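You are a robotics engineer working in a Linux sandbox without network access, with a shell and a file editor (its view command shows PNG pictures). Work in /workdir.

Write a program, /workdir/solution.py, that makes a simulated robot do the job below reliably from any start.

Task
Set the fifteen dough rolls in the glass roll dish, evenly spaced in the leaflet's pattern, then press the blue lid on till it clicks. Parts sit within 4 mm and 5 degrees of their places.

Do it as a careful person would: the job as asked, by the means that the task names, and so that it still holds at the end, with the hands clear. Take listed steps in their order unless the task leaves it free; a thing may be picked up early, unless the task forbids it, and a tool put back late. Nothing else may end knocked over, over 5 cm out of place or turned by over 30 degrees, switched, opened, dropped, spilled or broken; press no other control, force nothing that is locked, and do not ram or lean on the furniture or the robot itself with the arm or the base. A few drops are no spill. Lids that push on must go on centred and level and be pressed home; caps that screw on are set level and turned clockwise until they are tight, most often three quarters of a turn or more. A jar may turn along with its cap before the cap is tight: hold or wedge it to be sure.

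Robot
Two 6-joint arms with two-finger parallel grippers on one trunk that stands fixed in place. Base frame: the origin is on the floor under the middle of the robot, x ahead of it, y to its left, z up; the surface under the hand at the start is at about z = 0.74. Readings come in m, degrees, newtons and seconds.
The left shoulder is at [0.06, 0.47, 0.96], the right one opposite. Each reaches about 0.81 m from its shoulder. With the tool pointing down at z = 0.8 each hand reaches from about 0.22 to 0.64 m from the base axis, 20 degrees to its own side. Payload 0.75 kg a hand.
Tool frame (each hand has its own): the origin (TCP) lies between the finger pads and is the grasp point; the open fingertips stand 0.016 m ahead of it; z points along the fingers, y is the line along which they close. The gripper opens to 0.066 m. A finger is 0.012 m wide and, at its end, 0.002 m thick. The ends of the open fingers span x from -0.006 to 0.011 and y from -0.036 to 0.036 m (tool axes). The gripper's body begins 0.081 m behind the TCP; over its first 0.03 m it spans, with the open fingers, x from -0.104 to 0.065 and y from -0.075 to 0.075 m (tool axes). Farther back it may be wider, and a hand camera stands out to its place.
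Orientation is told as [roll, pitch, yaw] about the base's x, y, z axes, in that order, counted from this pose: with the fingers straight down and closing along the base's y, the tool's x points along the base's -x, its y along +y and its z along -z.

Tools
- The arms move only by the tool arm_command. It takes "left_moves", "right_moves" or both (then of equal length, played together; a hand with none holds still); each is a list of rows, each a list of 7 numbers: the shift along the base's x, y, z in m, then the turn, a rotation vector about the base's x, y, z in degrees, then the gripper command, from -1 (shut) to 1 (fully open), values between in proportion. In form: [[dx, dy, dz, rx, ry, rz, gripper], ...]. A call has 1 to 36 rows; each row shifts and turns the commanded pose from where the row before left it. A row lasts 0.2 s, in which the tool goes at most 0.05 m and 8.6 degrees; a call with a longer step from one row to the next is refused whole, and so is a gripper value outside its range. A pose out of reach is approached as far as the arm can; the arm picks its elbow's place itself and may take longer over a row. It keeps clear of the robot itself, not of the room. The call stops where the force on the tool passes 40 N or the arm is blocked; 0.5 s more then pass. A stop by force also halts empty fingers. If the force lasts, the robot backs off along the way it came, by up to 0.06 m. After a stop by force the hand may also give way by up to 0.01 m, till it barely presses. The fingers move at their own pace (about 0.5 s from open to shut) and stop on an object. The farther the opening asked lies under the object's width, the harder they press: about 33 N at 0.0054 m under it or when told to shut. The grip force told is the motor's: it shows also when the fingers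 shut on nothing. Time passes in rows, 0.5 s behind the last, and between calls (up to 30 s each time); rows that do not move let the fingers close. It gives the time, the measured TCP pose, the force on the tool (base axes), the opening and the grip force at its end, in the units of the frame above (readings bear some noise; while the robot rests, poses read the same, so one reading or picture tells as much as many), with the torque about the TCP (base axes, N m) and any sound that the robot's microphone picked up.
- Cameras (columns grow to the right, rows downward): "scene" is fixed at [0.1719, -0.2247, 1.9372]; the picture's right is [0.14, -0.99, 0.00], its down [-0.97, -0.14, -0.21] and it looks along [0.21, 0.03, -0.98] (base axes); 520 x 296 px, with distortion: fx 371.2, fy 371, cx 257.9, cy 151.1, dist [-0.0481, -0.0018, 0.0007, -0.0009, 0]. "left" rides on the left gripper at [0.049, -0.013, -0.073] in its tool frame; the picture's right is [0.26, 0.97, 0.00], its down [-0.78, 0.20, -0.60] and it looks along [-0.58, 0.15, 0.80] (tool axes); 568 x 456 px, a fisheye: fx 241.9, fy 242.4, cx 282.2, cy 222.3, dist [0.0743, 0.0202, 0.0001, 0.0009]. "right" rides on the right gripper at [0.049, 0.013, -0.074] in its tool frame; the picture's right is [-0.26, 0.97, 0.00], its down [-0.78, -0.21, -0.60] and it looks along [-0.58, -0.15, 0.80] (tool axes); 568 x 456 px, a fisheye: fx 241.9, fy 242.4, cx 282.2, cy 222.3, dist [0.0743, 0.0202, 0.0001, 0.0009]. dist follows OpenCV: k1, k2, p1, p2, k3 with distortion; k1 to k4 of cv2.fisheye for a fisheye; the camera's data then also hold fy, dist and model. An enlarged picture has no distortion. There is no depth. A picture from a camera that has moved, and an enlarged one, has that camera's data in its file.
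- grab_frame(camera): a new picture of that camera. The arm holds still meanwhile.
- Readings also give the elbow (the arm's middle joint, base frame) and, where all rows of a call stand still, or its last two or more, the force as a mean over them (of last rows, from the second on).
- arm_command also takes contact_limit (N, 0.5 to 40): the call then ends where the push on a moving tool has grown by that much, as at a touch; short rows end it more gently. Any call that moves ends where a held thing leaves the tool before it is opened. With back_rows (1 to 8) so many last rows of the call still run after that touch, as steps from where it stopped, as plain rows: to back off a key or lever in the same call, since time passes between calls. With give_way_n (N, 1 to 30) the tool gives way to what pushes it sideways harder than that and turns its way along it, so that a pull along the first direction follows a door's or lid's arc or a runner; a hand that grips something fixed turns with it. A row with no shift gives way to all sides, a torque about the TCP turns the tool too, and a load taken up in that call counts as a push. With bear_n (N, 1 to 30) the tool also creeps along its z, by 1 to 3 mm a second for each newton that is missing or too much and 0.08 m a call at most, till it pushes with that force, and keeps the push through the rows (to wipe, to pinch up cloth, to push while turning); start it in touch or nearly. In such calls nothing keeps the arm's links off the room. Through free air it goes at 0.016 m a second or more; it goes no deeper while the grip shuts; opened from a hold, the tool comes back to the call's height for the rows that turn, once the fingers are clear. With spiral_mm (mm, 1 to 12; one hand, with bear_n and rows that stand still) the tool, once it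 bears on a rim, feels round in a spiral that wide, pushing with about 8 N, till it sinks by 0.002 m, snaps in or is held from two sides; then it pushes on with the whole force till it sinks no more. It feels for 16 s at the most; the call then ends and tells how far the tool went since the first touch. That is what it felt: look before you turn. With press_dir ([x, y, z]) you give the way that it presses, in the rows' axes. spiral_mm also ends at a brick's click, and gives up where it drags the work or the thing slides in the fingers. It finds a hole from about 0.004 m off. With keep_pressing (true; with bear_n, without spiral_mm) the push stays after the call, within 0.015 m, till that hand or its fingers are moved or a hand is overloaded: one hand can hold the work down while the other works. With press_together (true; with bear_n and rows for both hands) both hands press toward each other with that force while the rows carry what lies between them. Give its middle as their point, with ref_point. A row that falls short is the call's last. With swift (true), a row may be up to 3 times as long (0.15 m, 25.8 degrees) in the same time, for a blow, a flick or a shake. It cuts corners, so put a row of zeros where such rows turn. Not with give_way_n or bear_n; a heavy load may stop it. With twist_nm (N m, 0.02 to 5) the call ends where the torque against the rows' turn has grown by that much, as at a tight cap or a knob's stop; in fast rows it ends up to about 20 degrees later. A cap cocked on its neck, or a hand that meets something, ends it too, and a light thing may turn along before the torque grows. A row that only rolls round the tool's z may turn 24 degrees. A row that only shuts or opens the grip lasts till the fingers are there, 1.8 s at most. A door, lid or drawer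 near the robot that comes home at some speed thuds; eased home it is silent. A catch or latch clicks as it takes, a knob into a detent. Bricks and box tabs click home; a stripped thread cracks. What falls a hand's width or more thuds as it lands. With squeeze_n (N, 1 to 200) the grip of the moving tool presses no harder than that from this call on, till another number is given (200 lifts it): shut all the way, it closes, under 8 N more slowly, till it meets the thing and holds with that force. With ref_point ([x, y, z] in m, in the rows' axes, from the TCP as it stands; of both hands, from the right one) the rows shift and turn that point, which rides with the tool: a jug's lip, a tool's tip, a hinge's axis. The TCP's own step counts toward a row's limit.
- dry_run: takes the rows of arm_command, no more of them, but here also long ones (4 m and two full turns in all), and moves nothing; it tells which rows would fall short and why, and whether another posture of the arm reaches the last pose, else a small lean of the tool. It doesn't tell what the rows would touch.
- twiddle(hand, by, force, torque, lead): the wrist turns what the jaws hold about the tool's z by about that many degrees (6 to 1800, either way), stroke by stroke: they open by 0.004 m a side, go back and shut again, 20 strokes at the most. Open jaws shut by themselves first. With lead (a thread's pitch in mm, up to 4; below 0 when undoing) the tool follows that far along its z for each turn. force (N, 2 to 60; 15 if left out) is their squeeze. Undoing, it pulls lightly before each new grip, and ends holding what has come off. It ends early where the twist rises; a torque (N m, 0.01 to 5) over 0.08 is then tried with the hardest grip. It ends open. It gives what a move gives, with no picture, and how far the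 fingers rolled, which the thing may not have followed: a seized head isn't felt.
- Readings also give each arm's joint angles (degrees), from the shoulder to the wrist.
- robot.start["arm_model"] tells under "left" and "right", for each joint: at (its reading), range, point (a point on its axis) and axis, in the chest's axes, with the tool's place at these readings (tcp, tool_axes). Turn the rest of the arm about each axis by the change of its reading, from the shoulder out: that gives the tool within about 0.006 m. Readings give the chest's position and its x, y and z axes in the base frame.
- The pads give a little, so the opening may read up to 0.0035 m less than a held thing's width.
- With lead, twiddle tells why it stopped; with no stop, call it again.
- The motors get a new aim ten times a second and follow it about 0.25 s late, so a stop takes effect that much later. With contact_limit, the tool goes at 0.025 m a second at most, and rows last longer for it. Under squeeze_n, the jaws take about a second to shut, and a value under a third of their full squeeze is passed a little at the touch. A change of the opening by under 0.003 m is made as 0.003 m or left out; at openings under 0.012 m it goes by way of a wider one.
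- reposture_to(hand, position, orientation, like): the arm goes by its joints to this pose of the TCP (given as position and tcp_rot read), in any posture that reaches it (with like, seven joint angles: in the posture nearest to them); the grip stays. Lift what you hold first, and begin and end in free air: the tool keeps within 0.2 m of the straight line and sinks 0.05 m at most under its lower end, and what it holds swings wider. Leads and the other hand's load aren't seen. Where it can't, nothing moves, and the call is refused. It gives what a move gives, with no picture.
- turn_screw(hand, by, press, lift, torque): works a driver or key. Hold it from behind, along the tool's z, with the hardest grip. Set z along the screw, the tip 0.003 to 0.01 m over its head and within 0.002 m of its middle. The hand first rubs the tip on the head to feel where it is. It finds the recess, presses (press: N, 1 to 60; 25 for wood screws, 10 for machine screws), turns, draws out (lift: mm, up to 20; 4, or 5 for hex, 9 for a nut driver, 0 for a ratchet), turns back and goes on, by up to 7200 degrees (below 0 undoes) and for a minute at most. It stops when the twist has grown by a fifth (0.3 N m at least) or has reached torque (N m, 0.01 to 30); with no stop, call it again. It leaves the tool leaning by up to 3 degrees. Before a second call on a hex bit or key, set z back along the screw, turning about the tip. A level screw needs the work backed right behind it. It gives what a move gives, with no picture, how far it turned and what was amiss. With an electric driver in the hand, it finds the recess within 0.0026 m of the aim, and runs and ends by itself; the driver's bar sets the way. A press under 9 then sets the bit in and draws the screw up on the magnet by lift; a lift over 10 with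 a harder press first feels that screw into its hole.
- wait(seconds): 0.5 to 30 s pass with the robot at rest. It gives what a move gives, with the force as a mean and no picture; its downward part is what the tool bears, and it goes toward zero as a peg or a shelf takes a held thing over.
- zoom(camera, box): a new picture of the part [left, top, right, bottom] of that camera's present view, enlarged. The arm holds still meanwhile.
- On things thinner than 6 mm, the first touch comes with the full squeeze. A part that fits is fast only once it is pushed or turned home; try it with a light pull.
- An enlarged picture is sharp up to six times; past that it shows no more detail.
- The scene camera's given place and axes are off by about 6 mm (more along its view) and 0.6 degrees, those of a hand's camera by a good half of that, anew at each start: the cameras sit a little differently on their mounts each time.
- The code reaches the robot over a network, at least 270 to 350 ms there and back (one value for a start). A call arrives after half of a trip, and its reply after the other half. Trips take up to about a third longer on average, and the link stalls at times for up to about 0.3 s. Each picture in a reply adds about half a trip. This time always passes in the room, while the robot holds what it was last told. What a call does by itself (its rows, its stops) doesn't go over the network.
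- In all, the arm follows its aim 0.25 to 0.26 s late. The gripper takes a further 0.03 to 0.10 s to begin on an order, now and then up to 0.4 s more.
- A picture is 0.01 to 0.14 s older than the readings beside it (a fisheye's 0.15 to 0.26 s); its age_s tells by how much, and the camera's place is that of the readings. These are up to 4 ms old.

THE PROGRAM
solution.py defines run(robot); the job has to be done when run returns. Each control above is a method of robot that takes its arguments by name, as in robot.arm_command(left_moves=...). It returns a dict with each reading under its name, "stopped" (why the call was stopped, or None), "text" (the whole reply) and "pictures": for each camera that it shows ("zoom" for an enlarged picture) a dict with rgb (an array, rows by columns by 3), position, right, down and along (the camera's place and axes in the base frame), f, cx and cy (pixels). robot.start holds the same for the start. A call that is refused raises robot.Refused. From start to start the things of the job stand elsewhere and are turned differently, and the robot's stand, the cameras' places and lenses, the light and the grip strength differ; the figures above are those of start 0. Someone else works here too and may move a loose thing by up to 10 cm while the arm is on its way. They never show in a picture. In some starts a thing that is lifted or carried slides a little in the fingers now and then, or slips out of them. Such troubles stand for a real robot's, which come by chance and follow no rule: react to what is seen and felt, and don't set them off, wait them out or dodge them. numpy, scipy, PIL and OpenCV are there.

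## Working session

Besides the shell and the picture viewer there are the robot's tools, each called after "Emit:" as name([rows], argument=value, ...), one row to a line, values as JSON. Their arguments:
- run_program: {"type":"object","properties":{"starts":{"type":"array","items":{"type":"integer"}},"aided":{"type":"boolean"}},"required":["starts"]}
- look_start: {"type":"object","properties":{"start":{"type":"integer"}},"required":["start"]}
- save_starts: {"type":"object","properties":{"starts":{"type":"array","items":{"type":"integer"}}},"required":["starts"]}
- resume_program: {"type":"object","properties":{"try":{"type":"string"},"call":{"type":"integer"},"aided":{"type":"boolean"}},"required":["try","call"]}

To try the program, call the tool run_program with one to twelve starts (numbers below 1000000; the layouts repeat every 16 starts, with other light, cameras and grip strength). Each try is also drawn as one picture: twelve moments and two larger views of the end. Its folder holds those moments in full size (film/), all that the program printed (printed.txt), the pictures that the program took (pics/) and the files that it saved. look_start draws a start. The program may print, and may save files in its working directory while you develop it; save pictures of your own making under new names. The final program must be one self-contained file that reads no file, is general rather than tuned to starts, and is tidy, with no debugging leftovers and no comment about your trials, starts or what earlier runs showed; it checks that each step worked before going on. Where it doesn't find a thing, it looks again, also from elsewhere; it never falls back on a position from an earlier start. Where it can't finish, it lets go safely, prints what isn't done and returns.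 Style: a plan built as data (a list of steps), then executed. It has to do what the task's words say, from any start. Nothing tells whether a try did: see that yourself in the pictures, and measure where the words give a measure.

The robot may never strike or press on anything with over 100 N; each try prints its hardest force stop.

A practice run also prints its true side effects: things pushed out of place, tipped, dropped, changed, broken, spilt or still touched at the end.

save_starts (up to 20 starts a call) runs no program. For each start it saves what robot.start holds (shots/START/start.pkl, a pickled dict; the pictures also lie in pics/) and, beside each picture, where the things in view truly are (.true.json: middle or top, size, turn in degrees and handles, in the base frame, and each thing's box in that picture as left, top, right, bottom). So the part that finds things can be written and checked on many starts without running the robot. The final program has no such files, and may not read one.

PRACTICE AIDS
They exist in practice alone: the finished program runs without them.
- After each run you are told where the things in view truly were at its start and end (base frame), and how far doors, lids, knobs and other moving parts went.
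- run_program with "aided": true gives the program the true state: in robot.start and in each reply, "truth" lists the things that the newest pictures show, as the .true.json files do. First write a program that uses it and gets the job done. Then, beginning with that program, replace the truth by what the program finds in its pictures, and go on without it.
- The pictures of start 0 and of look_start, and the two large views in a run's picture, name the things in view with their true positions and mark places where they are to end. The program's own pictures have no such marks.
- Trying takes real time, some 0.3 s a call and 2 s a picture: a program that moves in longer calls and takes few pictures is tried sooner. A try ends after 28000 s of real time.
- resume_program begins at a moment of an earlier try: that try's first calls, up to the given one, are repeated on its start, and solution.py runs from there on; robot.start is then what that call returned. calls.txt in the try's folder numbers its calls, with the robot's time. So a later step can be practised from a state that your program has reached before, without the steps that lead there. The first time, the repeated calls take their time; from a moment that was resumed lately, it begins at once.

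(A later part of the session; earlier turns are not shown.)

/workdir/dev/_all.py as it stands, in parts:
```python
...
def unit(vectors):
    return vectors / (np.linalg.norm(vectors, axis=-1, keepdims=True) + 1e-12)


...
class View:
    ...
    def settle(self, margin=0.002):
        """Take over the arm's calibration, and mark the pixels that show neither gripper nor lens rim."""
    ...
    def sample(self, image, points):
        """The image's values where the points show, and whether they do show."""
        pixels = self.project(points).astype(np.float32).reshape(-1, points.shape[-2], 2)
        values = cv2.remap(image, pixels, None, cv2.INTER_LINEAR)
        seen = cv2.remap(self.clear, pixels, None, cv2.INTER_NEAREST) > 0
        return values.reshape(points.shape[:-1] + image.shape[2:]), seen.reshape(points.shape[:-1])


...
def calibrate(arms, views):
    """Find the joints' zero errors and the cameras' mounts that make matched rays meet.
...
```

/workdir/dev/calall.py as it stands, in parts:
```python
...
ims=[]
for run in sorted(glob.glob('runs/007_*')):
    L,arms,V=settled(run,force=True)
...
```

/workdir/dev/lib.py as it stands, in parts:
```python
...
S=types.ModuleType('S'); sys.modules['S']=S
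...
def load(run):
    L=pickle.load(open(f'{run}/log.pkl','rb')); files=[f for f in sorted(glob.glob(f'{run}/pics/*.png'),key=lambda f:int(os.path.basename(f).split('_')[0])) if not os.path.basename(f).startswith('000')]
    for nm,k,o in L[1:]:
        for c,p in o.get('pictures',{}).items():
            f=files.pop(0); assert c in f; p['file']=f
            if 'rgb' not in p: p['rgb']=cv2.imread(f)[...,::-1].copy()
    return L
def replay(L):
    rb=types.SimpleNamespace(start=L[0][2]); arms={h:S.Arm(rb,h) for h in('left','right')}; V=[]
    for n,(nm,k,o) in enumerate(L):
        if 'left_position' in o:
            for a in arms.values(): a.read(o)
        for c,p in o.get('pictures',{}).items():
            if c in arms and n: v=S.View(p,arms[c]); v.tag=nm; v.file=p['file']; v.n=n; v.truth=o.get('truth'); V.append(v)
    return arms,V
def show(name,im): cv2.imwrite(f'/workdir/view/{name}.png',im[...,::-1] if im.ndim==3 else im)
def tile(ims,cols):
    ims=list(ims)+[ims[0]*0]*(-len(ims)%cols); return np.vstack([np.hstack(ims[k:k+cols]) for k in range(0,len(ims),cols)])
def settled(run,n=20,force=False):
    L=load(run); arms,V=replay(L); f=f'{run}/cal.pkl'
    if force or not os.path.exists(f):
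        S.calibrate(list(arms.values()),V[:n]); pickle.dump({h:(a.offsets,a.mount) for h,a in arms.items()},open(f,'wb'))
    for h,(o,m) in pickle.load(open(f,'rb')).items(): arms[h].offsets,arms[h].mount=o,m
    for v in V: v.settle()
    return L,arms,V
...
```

View /workdir/view/a.png

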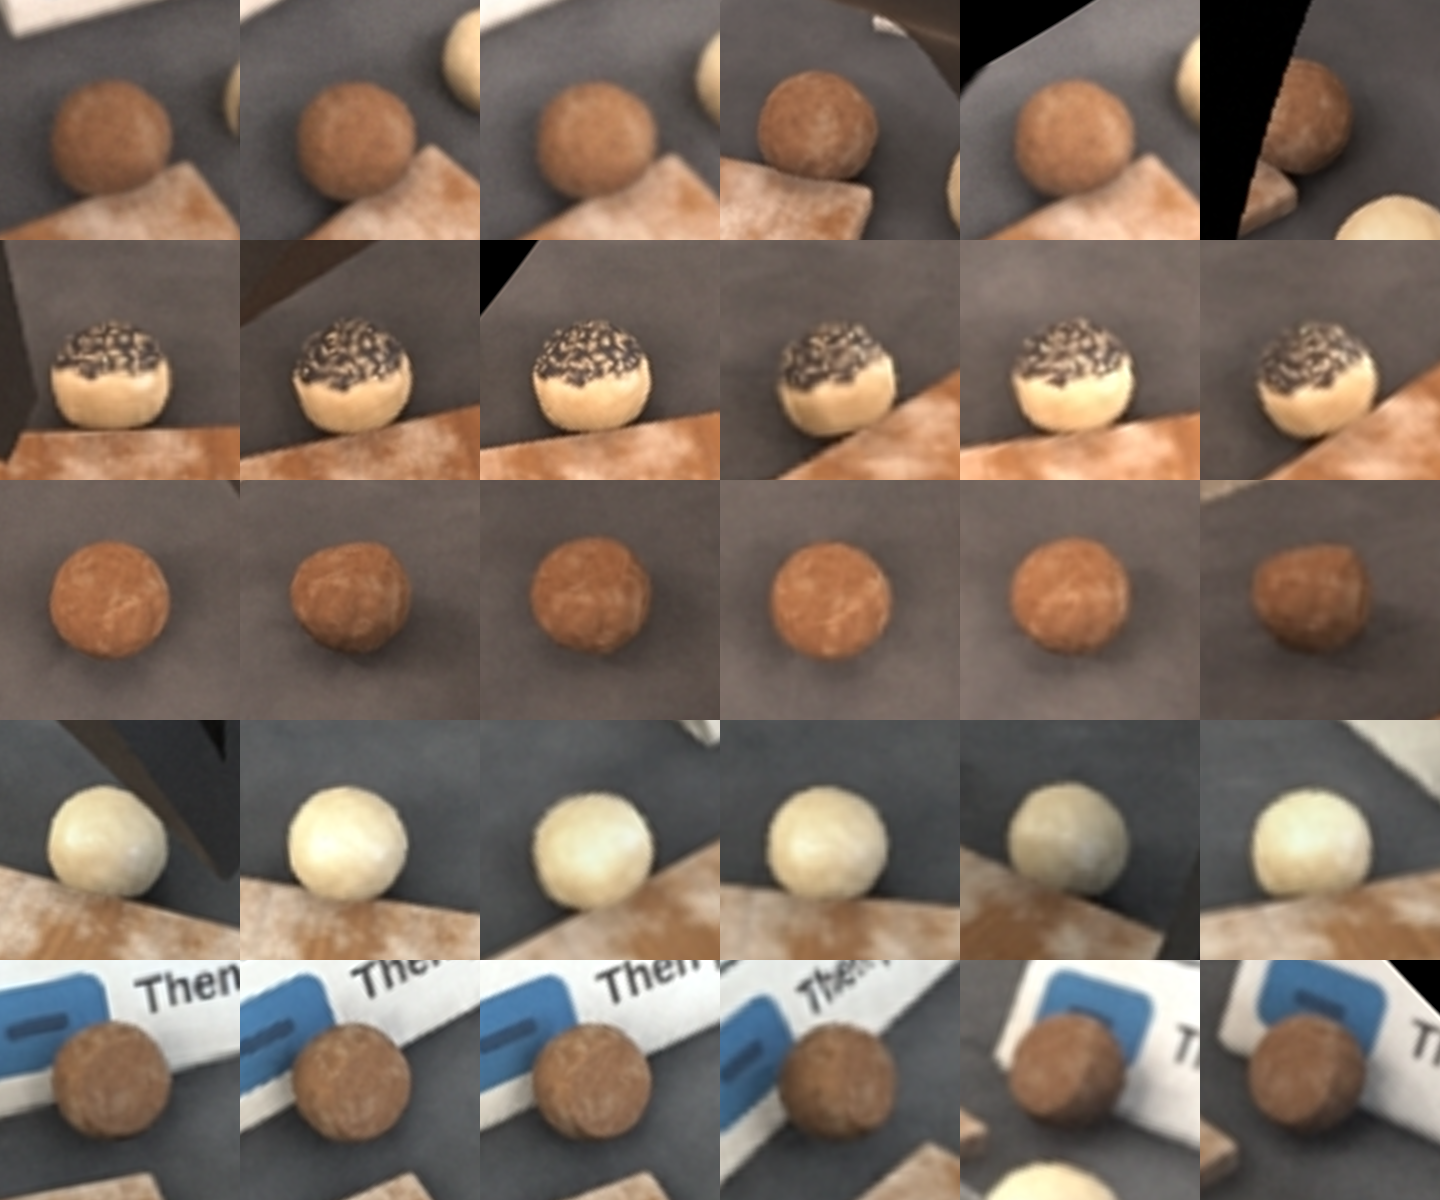

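```bash
cd /workdir && cat > dev/prof.py <<'E'
import sys; sys.path.insert(0,'dev')
from lib import *
out=[]
s=np.arange(0.010,0.030,0.00025)
for run in sorted(glob.glob('runs/007_*')):
    L,arms,V=settled(run); rows=[]
    T=[t for t in L[0][2]['truth'] if 'dough' in t['name'] and not t['tilt'] and t['centre'][2]<0.76]
    for v in V:
        im=cv2.GaussianBlur(v.rgb.astype(np.float32),(0,0),0.7); im=im[...,0]-im[...,2]+0.3*im[...,1]
        for k,t in enumerate(T):
            c=np.array(t['centre'])-[0,0,0.004]; d=c-v.position; D=np.linalg.norm(d); d/=D
            if D>0.33: continue
            u=S.unit(np.cross(d,S.UP)); w=np.cross(d,u); ph=np.linspace(0,2*np.pi,48,endpoint=False)[:,None]; tip=0.022/D
            n=(np.cos(ph)*u+np.sin(ph)*w)*np.sqrt(1-tip**2)-tip*d
            P,seen=v.sample(im,c+n[:,None]*s[:,None]); g=-np.gradient(P,axis=1); g=cv2.GaussianBlur(g,(0,1),2)
            ok=seen.all(1)&(P[:,-8:].mean(1)<55)&(g.max(1)>2)
            for i in np.where(ok)[0]: rows.append(np.r_[k,'wrp'.index(t['name'][0]),n[i],s[g[i].argmax()],v.arm.hand=='left'])
    rows=np.array(rows)
    # common shift per run (x,y only) 
    A=np.c_[rows[:,2:4],np.ones(len(rows))]; m=np.abs(rows[:,4])<0.4; c=np.linalg.lstsq(A[m],rows[m,5],rcond=None)[0]; rows[:,5]-=rows[:,2:4]@c[:2]
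    top=rows[rows[:,4]>0.6,5]
    print(run,len(rows),(c*1000).round(1),'top',np.median(top).round(4)); out.append(rows)
R=np.vstack(out); lat=np.degrees(np.arcsin(R[:,4]))
for a in range(-70,71,10):
    m=np.abs(lat-a)<5; print(a,m.sum(),[ (np.percentile(R[m&(R[:,1]==k),5],[16,50,84])*1000).round(1) if (m&(R[:,1]==k)).sum()>5 else None for k in range(3)])
E
python3 dev/prof.py
```

```text
runs/007_start32 856 [-2.   0.7 21.9] top 0.02
runs/007_start33 394 [-6.7  4.3 19.7] top 0.0246
runs/007_start34 909 [ 2.2 -0.4 21.6] top 0.0231
runs/007_start37 482 [-1.   2.1 21.6] top 0.0202
runs/007_start38 571 [-3.9 -2.6 21.2] top 0.0194
runs/007_start39 609 [-4.5  1.3 21.4] top 0.0201
runs/007_start40 881 [-3.1 -3.  21.9] top 0.0228
runs/007_start41 368 [-0.9  2.7 21.2] top 0.0241
runs/007_start42 357 [-4.5  0.5 21.9] top 0.0209
runs/007_start43 712 [-1.7  0.8 21.8] top 0.019
runs/007_start44 554 [-2.6 -0.2 21. ] top 0.0232
runs/007_start45 771 [ 3.9  0.2 21.5] top 0.0237
-70 0 [None, None, None]
-60 0 [None, None, None]
-50 66 [array([15.6, 22.7, 23.8]), None, array([17.4, 21.8, 23.6])]
-40 315 [array([17.8, 22.2, 23.8]), array([17.9, 19.2, 22.2]), array([18.3, 20.9, 23.8])]
-30 603 [array([20. , 22.3, 23.8]), array([19.3, 20.7, 23. ]), array([19.2, 20.8, 23. ])]
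-20 935 [array([20.7, 21.9, 23.2]), array([20.1, 21.9, 23. ]), array([20.2, 21.6, 22.8])]
-10 1094 [array([21.3, 22. , 22.8]), array([21. , 22. , 22.9]), array([21.1, 22. , 23.2])]
0 1171 [array([21.3, 22. , 22.7]), array([20.7, 21.7, 22.6]), array([21. , 22.3, 23.3])]
10 999 [array([21. , 21.9, 22.5]), array([20.7, 21.5, 22.4]), array([15.2, 21.9, 23.1])]
20 885 [array([20.8, 22. , 22.9]), array([20.5, 21.5, 22.5]), array([13.1, 19.5, 22.3])]
30 719 [array([20.3, 21.9, 23.5]), array([20.3, 21.9, 23.5]), array([13.1, 19.6, 22.3])]
40 456 [array([19.8, 22.3, 23.5]), array([19.9, 22.2, 23.8]), array([13.6, 18.2, 22.4])]
50 186 [array([19.3, 20.4, 24.3]), array([20.2, 23.6, 24.6]), array([11. , 14.7, 19.7])]
60 35 [array([19.3, 20.1, 25.5]), array([23.6, 24.4, 24.9]), None]
70 0 [None, None, None]
```

```bash
cd /workdir && cat > dev/ring0.py <<'E'
import sys; sys.path.insert(0,'dev')
from lib import *
import itertools
s=np.arange(0.008,0.036,0.0005)
def profiles(V,c,far=0.4):
    N=[];E=[];W=[]
    for v in V:
        d=c-v.position; D=np.linalg.norm(d); d=d/D
        if D>far: continue
        if not hasattr(v,'tone'): v.tone=cv2.GaussianBlur(np.log(v.rgb.astype(np.float32)+25),(0,0),0.8)
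        u=S.unit(np.cross(d,[0.01,0,1])); w=np.cross(d,u); ph=np.linspace(0,2*np.pi,36,endpoint=False)[:,None]; tip=0.022/D
        n=(np.cos(ph)*u+np.sin(ph)*w)*np.sqrt(1-tip**2)-tip*d
        P,seen=v.sample(v.tone,c+n[:,None]*s[:,None]); ok=seen[:,16:40].all(1)
        if ok.sum()<10: continue
        g=np.gradient(P,axis=1); g=np.linalg.norm(g+1.5*(g-g.mean(-1,keepdims=True)),axis=-1)*seen/(0.0005*242/D)
        g=cv2.GaussianBlur(g,(0,1),1.0)
        N.append(n[ok]); E.append((g/(g.max(1,keepdims=True)+0.03))[ok])
    return (np.vstack(N),np.vstack(E)) if N else (None,None)
def fit(V,c,steps=(0.002,0.0007,0.0002)):
    for st in steps:
        N,E=profiles(V,c)
        if N is None: return c*np.nan,0
        G=np.array(list(itertools.product(range(-4,5),repeat=3)))*st
        k=((G@N.T+0.022-s[0])/0.0005).clip(0,len(s)-1.001); i=k.astype(int); r=np.arange(len(N))
        sc=(E[r,i]*(1-k+i)+E[r,i+1]*(k-i)).mean(1); c=c+G[sc.argmax()]
    return c,sc.max()
if __name__=='__main__':
  for run in sorted(glob.glob('runs/007_*')):
    L,arms,V=settled(run); T=np.array([t['centre'] for t in L[0][2]['truth'] if 'dough' in t['name'] and not t['tilt']])-[0,0,0.004]
    F=[fit(V,c) for c in T]; C=np.array([f[0] for f in F]); e=(C-T)*1000; m=T.mean(0)
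    A=np.c_[np.ones(len(T)),T[:,:2]-m[:2]]; co=np.linalg.lstsq(A,e,rcond=None)[0]
    print(run[-7:],'mean',co[0].round(1),'d/dx',co[1].round(0),'d/dy',co[2].round(0),'res',(e-A@co).std(0).round(2),'minscore %.2f'%min(f[1] for f in F),L[0][2]['chest position'])
E
python3 dev/ring0.py
```

```text
start32 mean [-2.6  0.8 -2. ] d/dx [-2. -4. -2.] d/dy [4. 2. 0.] res [0.56 0.48 0.68] minscore 0.46 [-0.0001, 0.0001, 0.96]
start33 mean [-6.4  5.4  2.5] d/dx [-3. 17.  6.] d/dy [-16.   1.   2.] res [0.37 0.27 0.67] minscore 0.57 [0.0, 0.0, 0.9598]
start34 mean [ 1.8 -0.7  2.5] d/dx [ 1. -1.  1.] d/dy [ 3.  2. -5.] res [0.44 0.37 0.47] minscore 0.62 [-0.0, 0.0001, 0.96]
start37 mean [-0.1  2.5 -2.6] d/dx [-6.  2. -3.] d/dy [-2. -1.  2.] res [0.26 0.54 0.54] minscore 0.47 [-0.0, 0.0001, 0.9599]
start38 mean [-4.  -2.6 -4.7] d/dx [ -2.  -6. -10.] d/dy [ 7. -4.  3.] res [0.37 0.3  0.53] minscore 0.59 [0.0001, 0.0, 0.96]
start39 mean [-4.9  1.4 -1.3] d/dx [-2.  0. -2.] d/dy [-2.  3.  0.] res [0.24 0.35 0.51] minscore 0.58 [0.0001, 0.0001, 0.9599]
start40 mean [-4.2 -2.9  2. ] d/dx [-1. -6.  6.] d/dy [5. 1. 2.] res [0.28 0.33 0.62] minscore 0.59 [0.0001, 0.0001, 0.9601]
start41 mean [0.6 3.3 0.7] d/dx [ 0.  9. -0.] d/dy [-9. -0.  0.] res [0.37 0.2  0.58] minscore 0.60 [-0.0001, -0.0, 0.96]
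start42 mean [-3.2  0.5 -2.9] d/dx [ 2.  1. -5.] d/dy [-2.  1.  4.] res [0.41 0.27 0.66] minscore 0.50 [0.0001, -0.0, 0.96]
start43 mean [-1.1  0.8 -4. ] d/dx [-3.  4. -3.] d/dy [-3. -4.  1.] res [0.29 0.26 0.4 ] minscore 0.55 [-0.0, -0.0001, 0.96]
start44 mean [-0.7  0.5  1.4] d/dx [-3.  9.  6.] d/dy [-8.  3.  2.] res [0.59 0.68 0.76] minscore 0.59 [0.0, -0.0, 0.96]
start45 mean [3.1 0.3 3.6] d/dx [-1.  2.  6.] d/dy [-1.  3.  2.] res [0.37 0.31 0.46] minscore 0.62 [0.0001, -0.0002, 0.9601]
```

```bash
cd /workdir && cat > dev/plane.py <<'E'
import sys; sys.path.insert(0,'dev')
from ring0 import *
from scipy.spatial.transform import Rotation as Ro
acc=[0,0,0];cnt=0; ex=[]
for run in sorted(glob.glob('runs/007_*')):
    L=load(run); arms,V=replay(L); X,n,g=S.calibrate(list(arms.values()),V[:20])
    for v in V: v.settle()
    T=np.array([t['centre'] for t in L[0][2]['truth'] if 'dough' in t['name'] and not t['tilt']])-[0,0,0.004]
    C=np.array([fit(V,c)[0] for c in T]); R=Ro.align_vectors(C-C.mean(0),T-T.mean(0))[0].as_matrix(); sh=C.mean(0)-R@T.mean(0)
    Y=(X-sh)@R; Y=Y[(Y[:,0]>0.17)&(Y[:,0]<0.7)&(np.abs(Y[:,1])<0.8)]
    b=np.abs(Y[:,2]-0.752)<0.004; A=np.c_[np.ones(b.sum()),Y[b,:2]-[0.4,0.05]]; co=np.linalg.lstsq(A,Y[b,2]-0.752,rcond=None)[0]
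    print(run[-7:],'%.2f'%g,np.histogram(Y[:,2],np.arange(0.734,0.80,0.004))[0],'plane',(co*1000).round(1),'sd %.2f'%(1000*(Y[b,2]-0.752-A@co).std()))
    D=L[0][2]['truth'][0]; c=R@np.r_[D['centre'][:2],0.795]+sh; yaw=D['yaw']+np.degrees(np.arctan2(R[1,0],R[0,0]))
    a,b=np.meshgrid(np.arange(-.22,.22,.0005),np.arange(.14,-.14,-.0005)); cs,sn=np.cos(np.radians(D['yaw'])),np.sin(np.radians(D['yaw']))
    P=np.stack([D['centre'][0]+a*cs-b*sn,D['centre'][1]+a*sn+b*cs,a*0+0.795],-1)@R.T+sh; m=0;w=0
    for v in V[9:]:
        t=cv2.GaussianBlur(np.log(v.rgb.astype(np.float32).mean(2)+15),(0,0),0.8); t=t-cv2.GaussianBlur(t,(0,0),3)
        I,seen=v.sample(t,P); seen=seen&(np.linalg.norm(P-v.position,axis=-1)<0.4); m=m+I.clip(-.06,.06)*seen; w=w+seen
    ex.append((128+m/(w+.01)*2500).clip(0,255).astype(np.uint8))
show('a',tile(ex[:3]+[np.mean(ex,0).astype(np.uint8)],2))
E
python3 dev/plane.py
```

```text
start32 0.66 [  0   0   7  79 673  42  49  41  82  57  64  31  74  17   1   2] plane [-0.2 -2.9 -0.2] sd 1.23
start33 0.71 [  0   3   7  91 864  95  52  24  87  60  44  28  51  56   2   0] plane [-0.  -3.1 -1.3] sd 1.30
start34 0.71 [   5    1   30   66 1032   60   44   57   63  109   73   19   42   17    0    0] plane [-0.1  0.5 -0. ] sd 1.10
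start37 0.68 [  1   2   2  72 783  34  13   7   5  18  15  11   6   5   2   1] plane [-0.3 -2.   0.1] sd 1.10
start38 0.66 [  0   4  10  92 550  45  49  38  57  91  63  38  48  40  10   2] plane [-0.4 -2.3 -3.4] sd 1.27
start39 0.63 [  0   0  11  67 478  41  32  26  61 108  83  60  53  25   0   0] plane [-0.3 -1.4 -2.3] sd 1.22
start40 0.67 [  0   6   9  72 866  52  36  16  35  46  42  34  44  37   2   1] plane [-0.4 -2.8 -0.1] sd 1.10
start41 0.69 [  1   2   5  61 738  57  25  56  61 109  70  51  58  25   1   1] plane [ 0.  -0.1 -0.4] sd 1.19
start42 0.62 [  3   3   2  40 609  28  65  30  24 113  70  39  31  11   8   2] plane [ 0.3  1.8 -2.4] sd 1.02
start43 0.67 [  1   0   7  97 681  64  75  17  73  92  45  22  19   9   2   0] plane [-0.3 -1.1 -1.9] sd 1.28
start44 0.68 [  1   1  16 113 612  35  58  46 109  98  45  18  10   1   2   2] plane [-0.4 -3.5 -1.4] sd 1.20
start45 0.70 [   0    3    2   58 1265   61   30   34   50   84   61   25   46   23    3    1] plane [ 0.  -0.6 -1.6] sd 1.01
```

View /workdir/view/a.png

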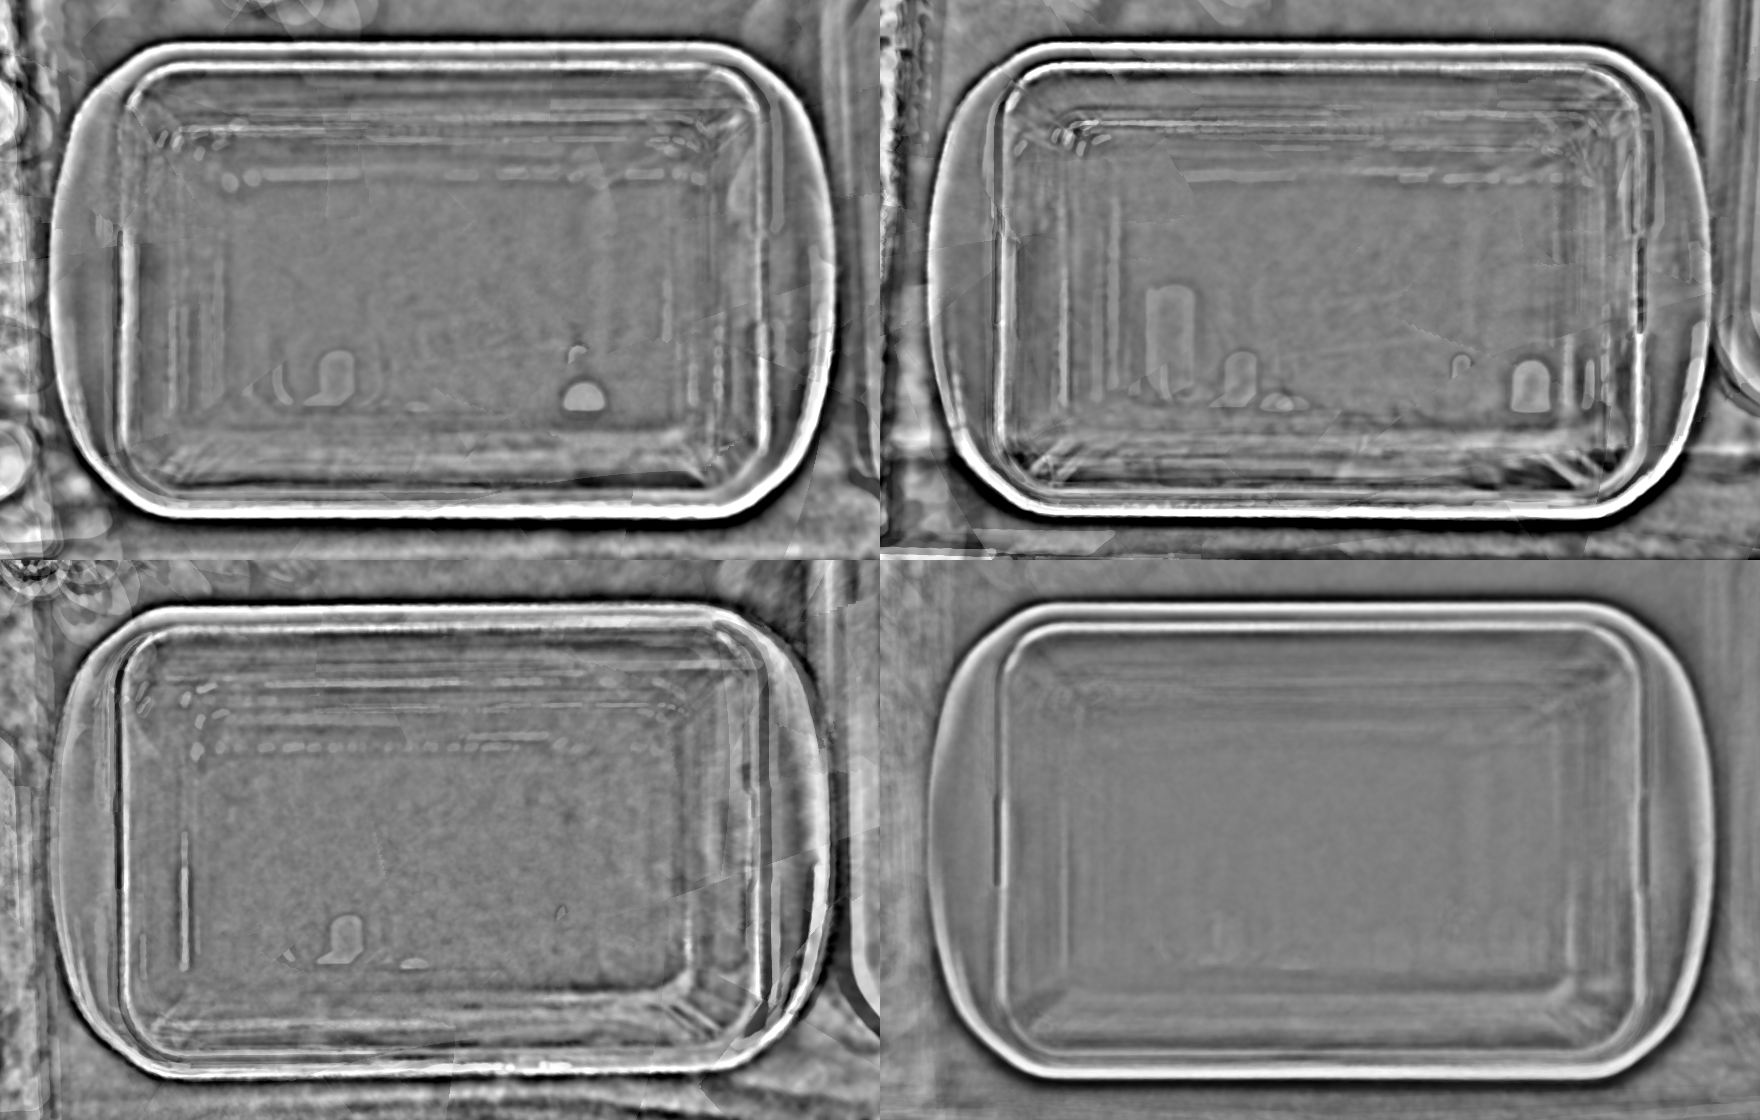

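```bash
cd /workdir && python3 - <<'E'
import cv2,numpy as np
from scipy.ndimage import map_coordinates as mc
np.set_printoptions(precision=1,suppress=True,linewidth=200)
im=cv2.imread('view/a.png',0)[560:,880:].astype(float)
def at(p,n,s,sx,sy):
    q=(np.array(p)+s[:,None]*n)*[sx,sy]; return mc(im,[280-q[:,1]*2,440+q[:,0]*2],order=1)
s=np.arange(-8,8,0.1)
pts=[(197,0),(196.5,15),(196,30),(193.5,46),(190,62),(186,76),(180,89),(174,97),(167,103),(161,108),(155,113),(146,117),(135,119),(120,119),(60,119),(0,119)]
P=np.array(pts,float); Q=np.r_[[P[1]*[1,-1]],P,[P[-2]*[-1,1]]]; t=Q[2:]-Q[:-2]; N=np.c_[t[:,1],-t[:,0]]; N/=np.linalg.norm(N,axis=1)[:,None]
for p,n in zip(P,N):
    o=[s[np.argmin(cv2.GaussianBlur(np.gradient(at(p,n,s,sx,sy))[None],(0,1),8)[0])] for sx,sy in((1,1),(1,-1),(-1,1),(-1,-1))]
    print(p,np.array(o),p+n*np.mean(o))
E
```

```text
[197.   0.] [-0.2 -0.2 -0.8 -0.8] [196.5   0. ]
[196.5  15. ] [-0.3 -0.2 -0.5 -0.1] [196.2  15. ]
[196.  30.] [-0.6 -0.7 -0.7 -1.1] [195.2  29.9]
[193.5  46. ] [-0.4 -0.3 -0.5 -0.9] [193.   45.9]
[190.  62.] [-0.5 -0.3 -0.3 -0.9] [189.5  61.9]
[186.  76.] [-0.6 -0.4 -0.5 -0.9] [185.4  75.8]
[180.  89.] [-0.8 -0.2 -1.4 -1.4] [179.2  88.5]
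[174.  97.] [-1.2 -0.6 -1.3 -1.8] [173.1  96.2]
[167. 103.] [-0.5 -0.  -1.  -1.3] [166.5 102.5]
[161. 108.] [-0.9 -0.2 -1.5 -1.5] [160.3 107.2]
[155. 113.] [-1.1 -0.5 -1.8 -1.7] [154.3 111.9]
[146. 117.] [-0.9 -0.  -1.2 -1. ] [145.8 116.3]
[135. 119.] [-0.5 -0.  -0.7 -0.4] [135.  118.6]
[120. 119.] [-0.1  0.5 -0.3 -0. ] [120. 119.]
[ 60. 119.] [-0.1  0.1 -0.3 -0.1] [ 60.  118.9]
[  0. 119.] [-0.2 -0.2 -0.2 -0.2] [  0.  118.8]
```

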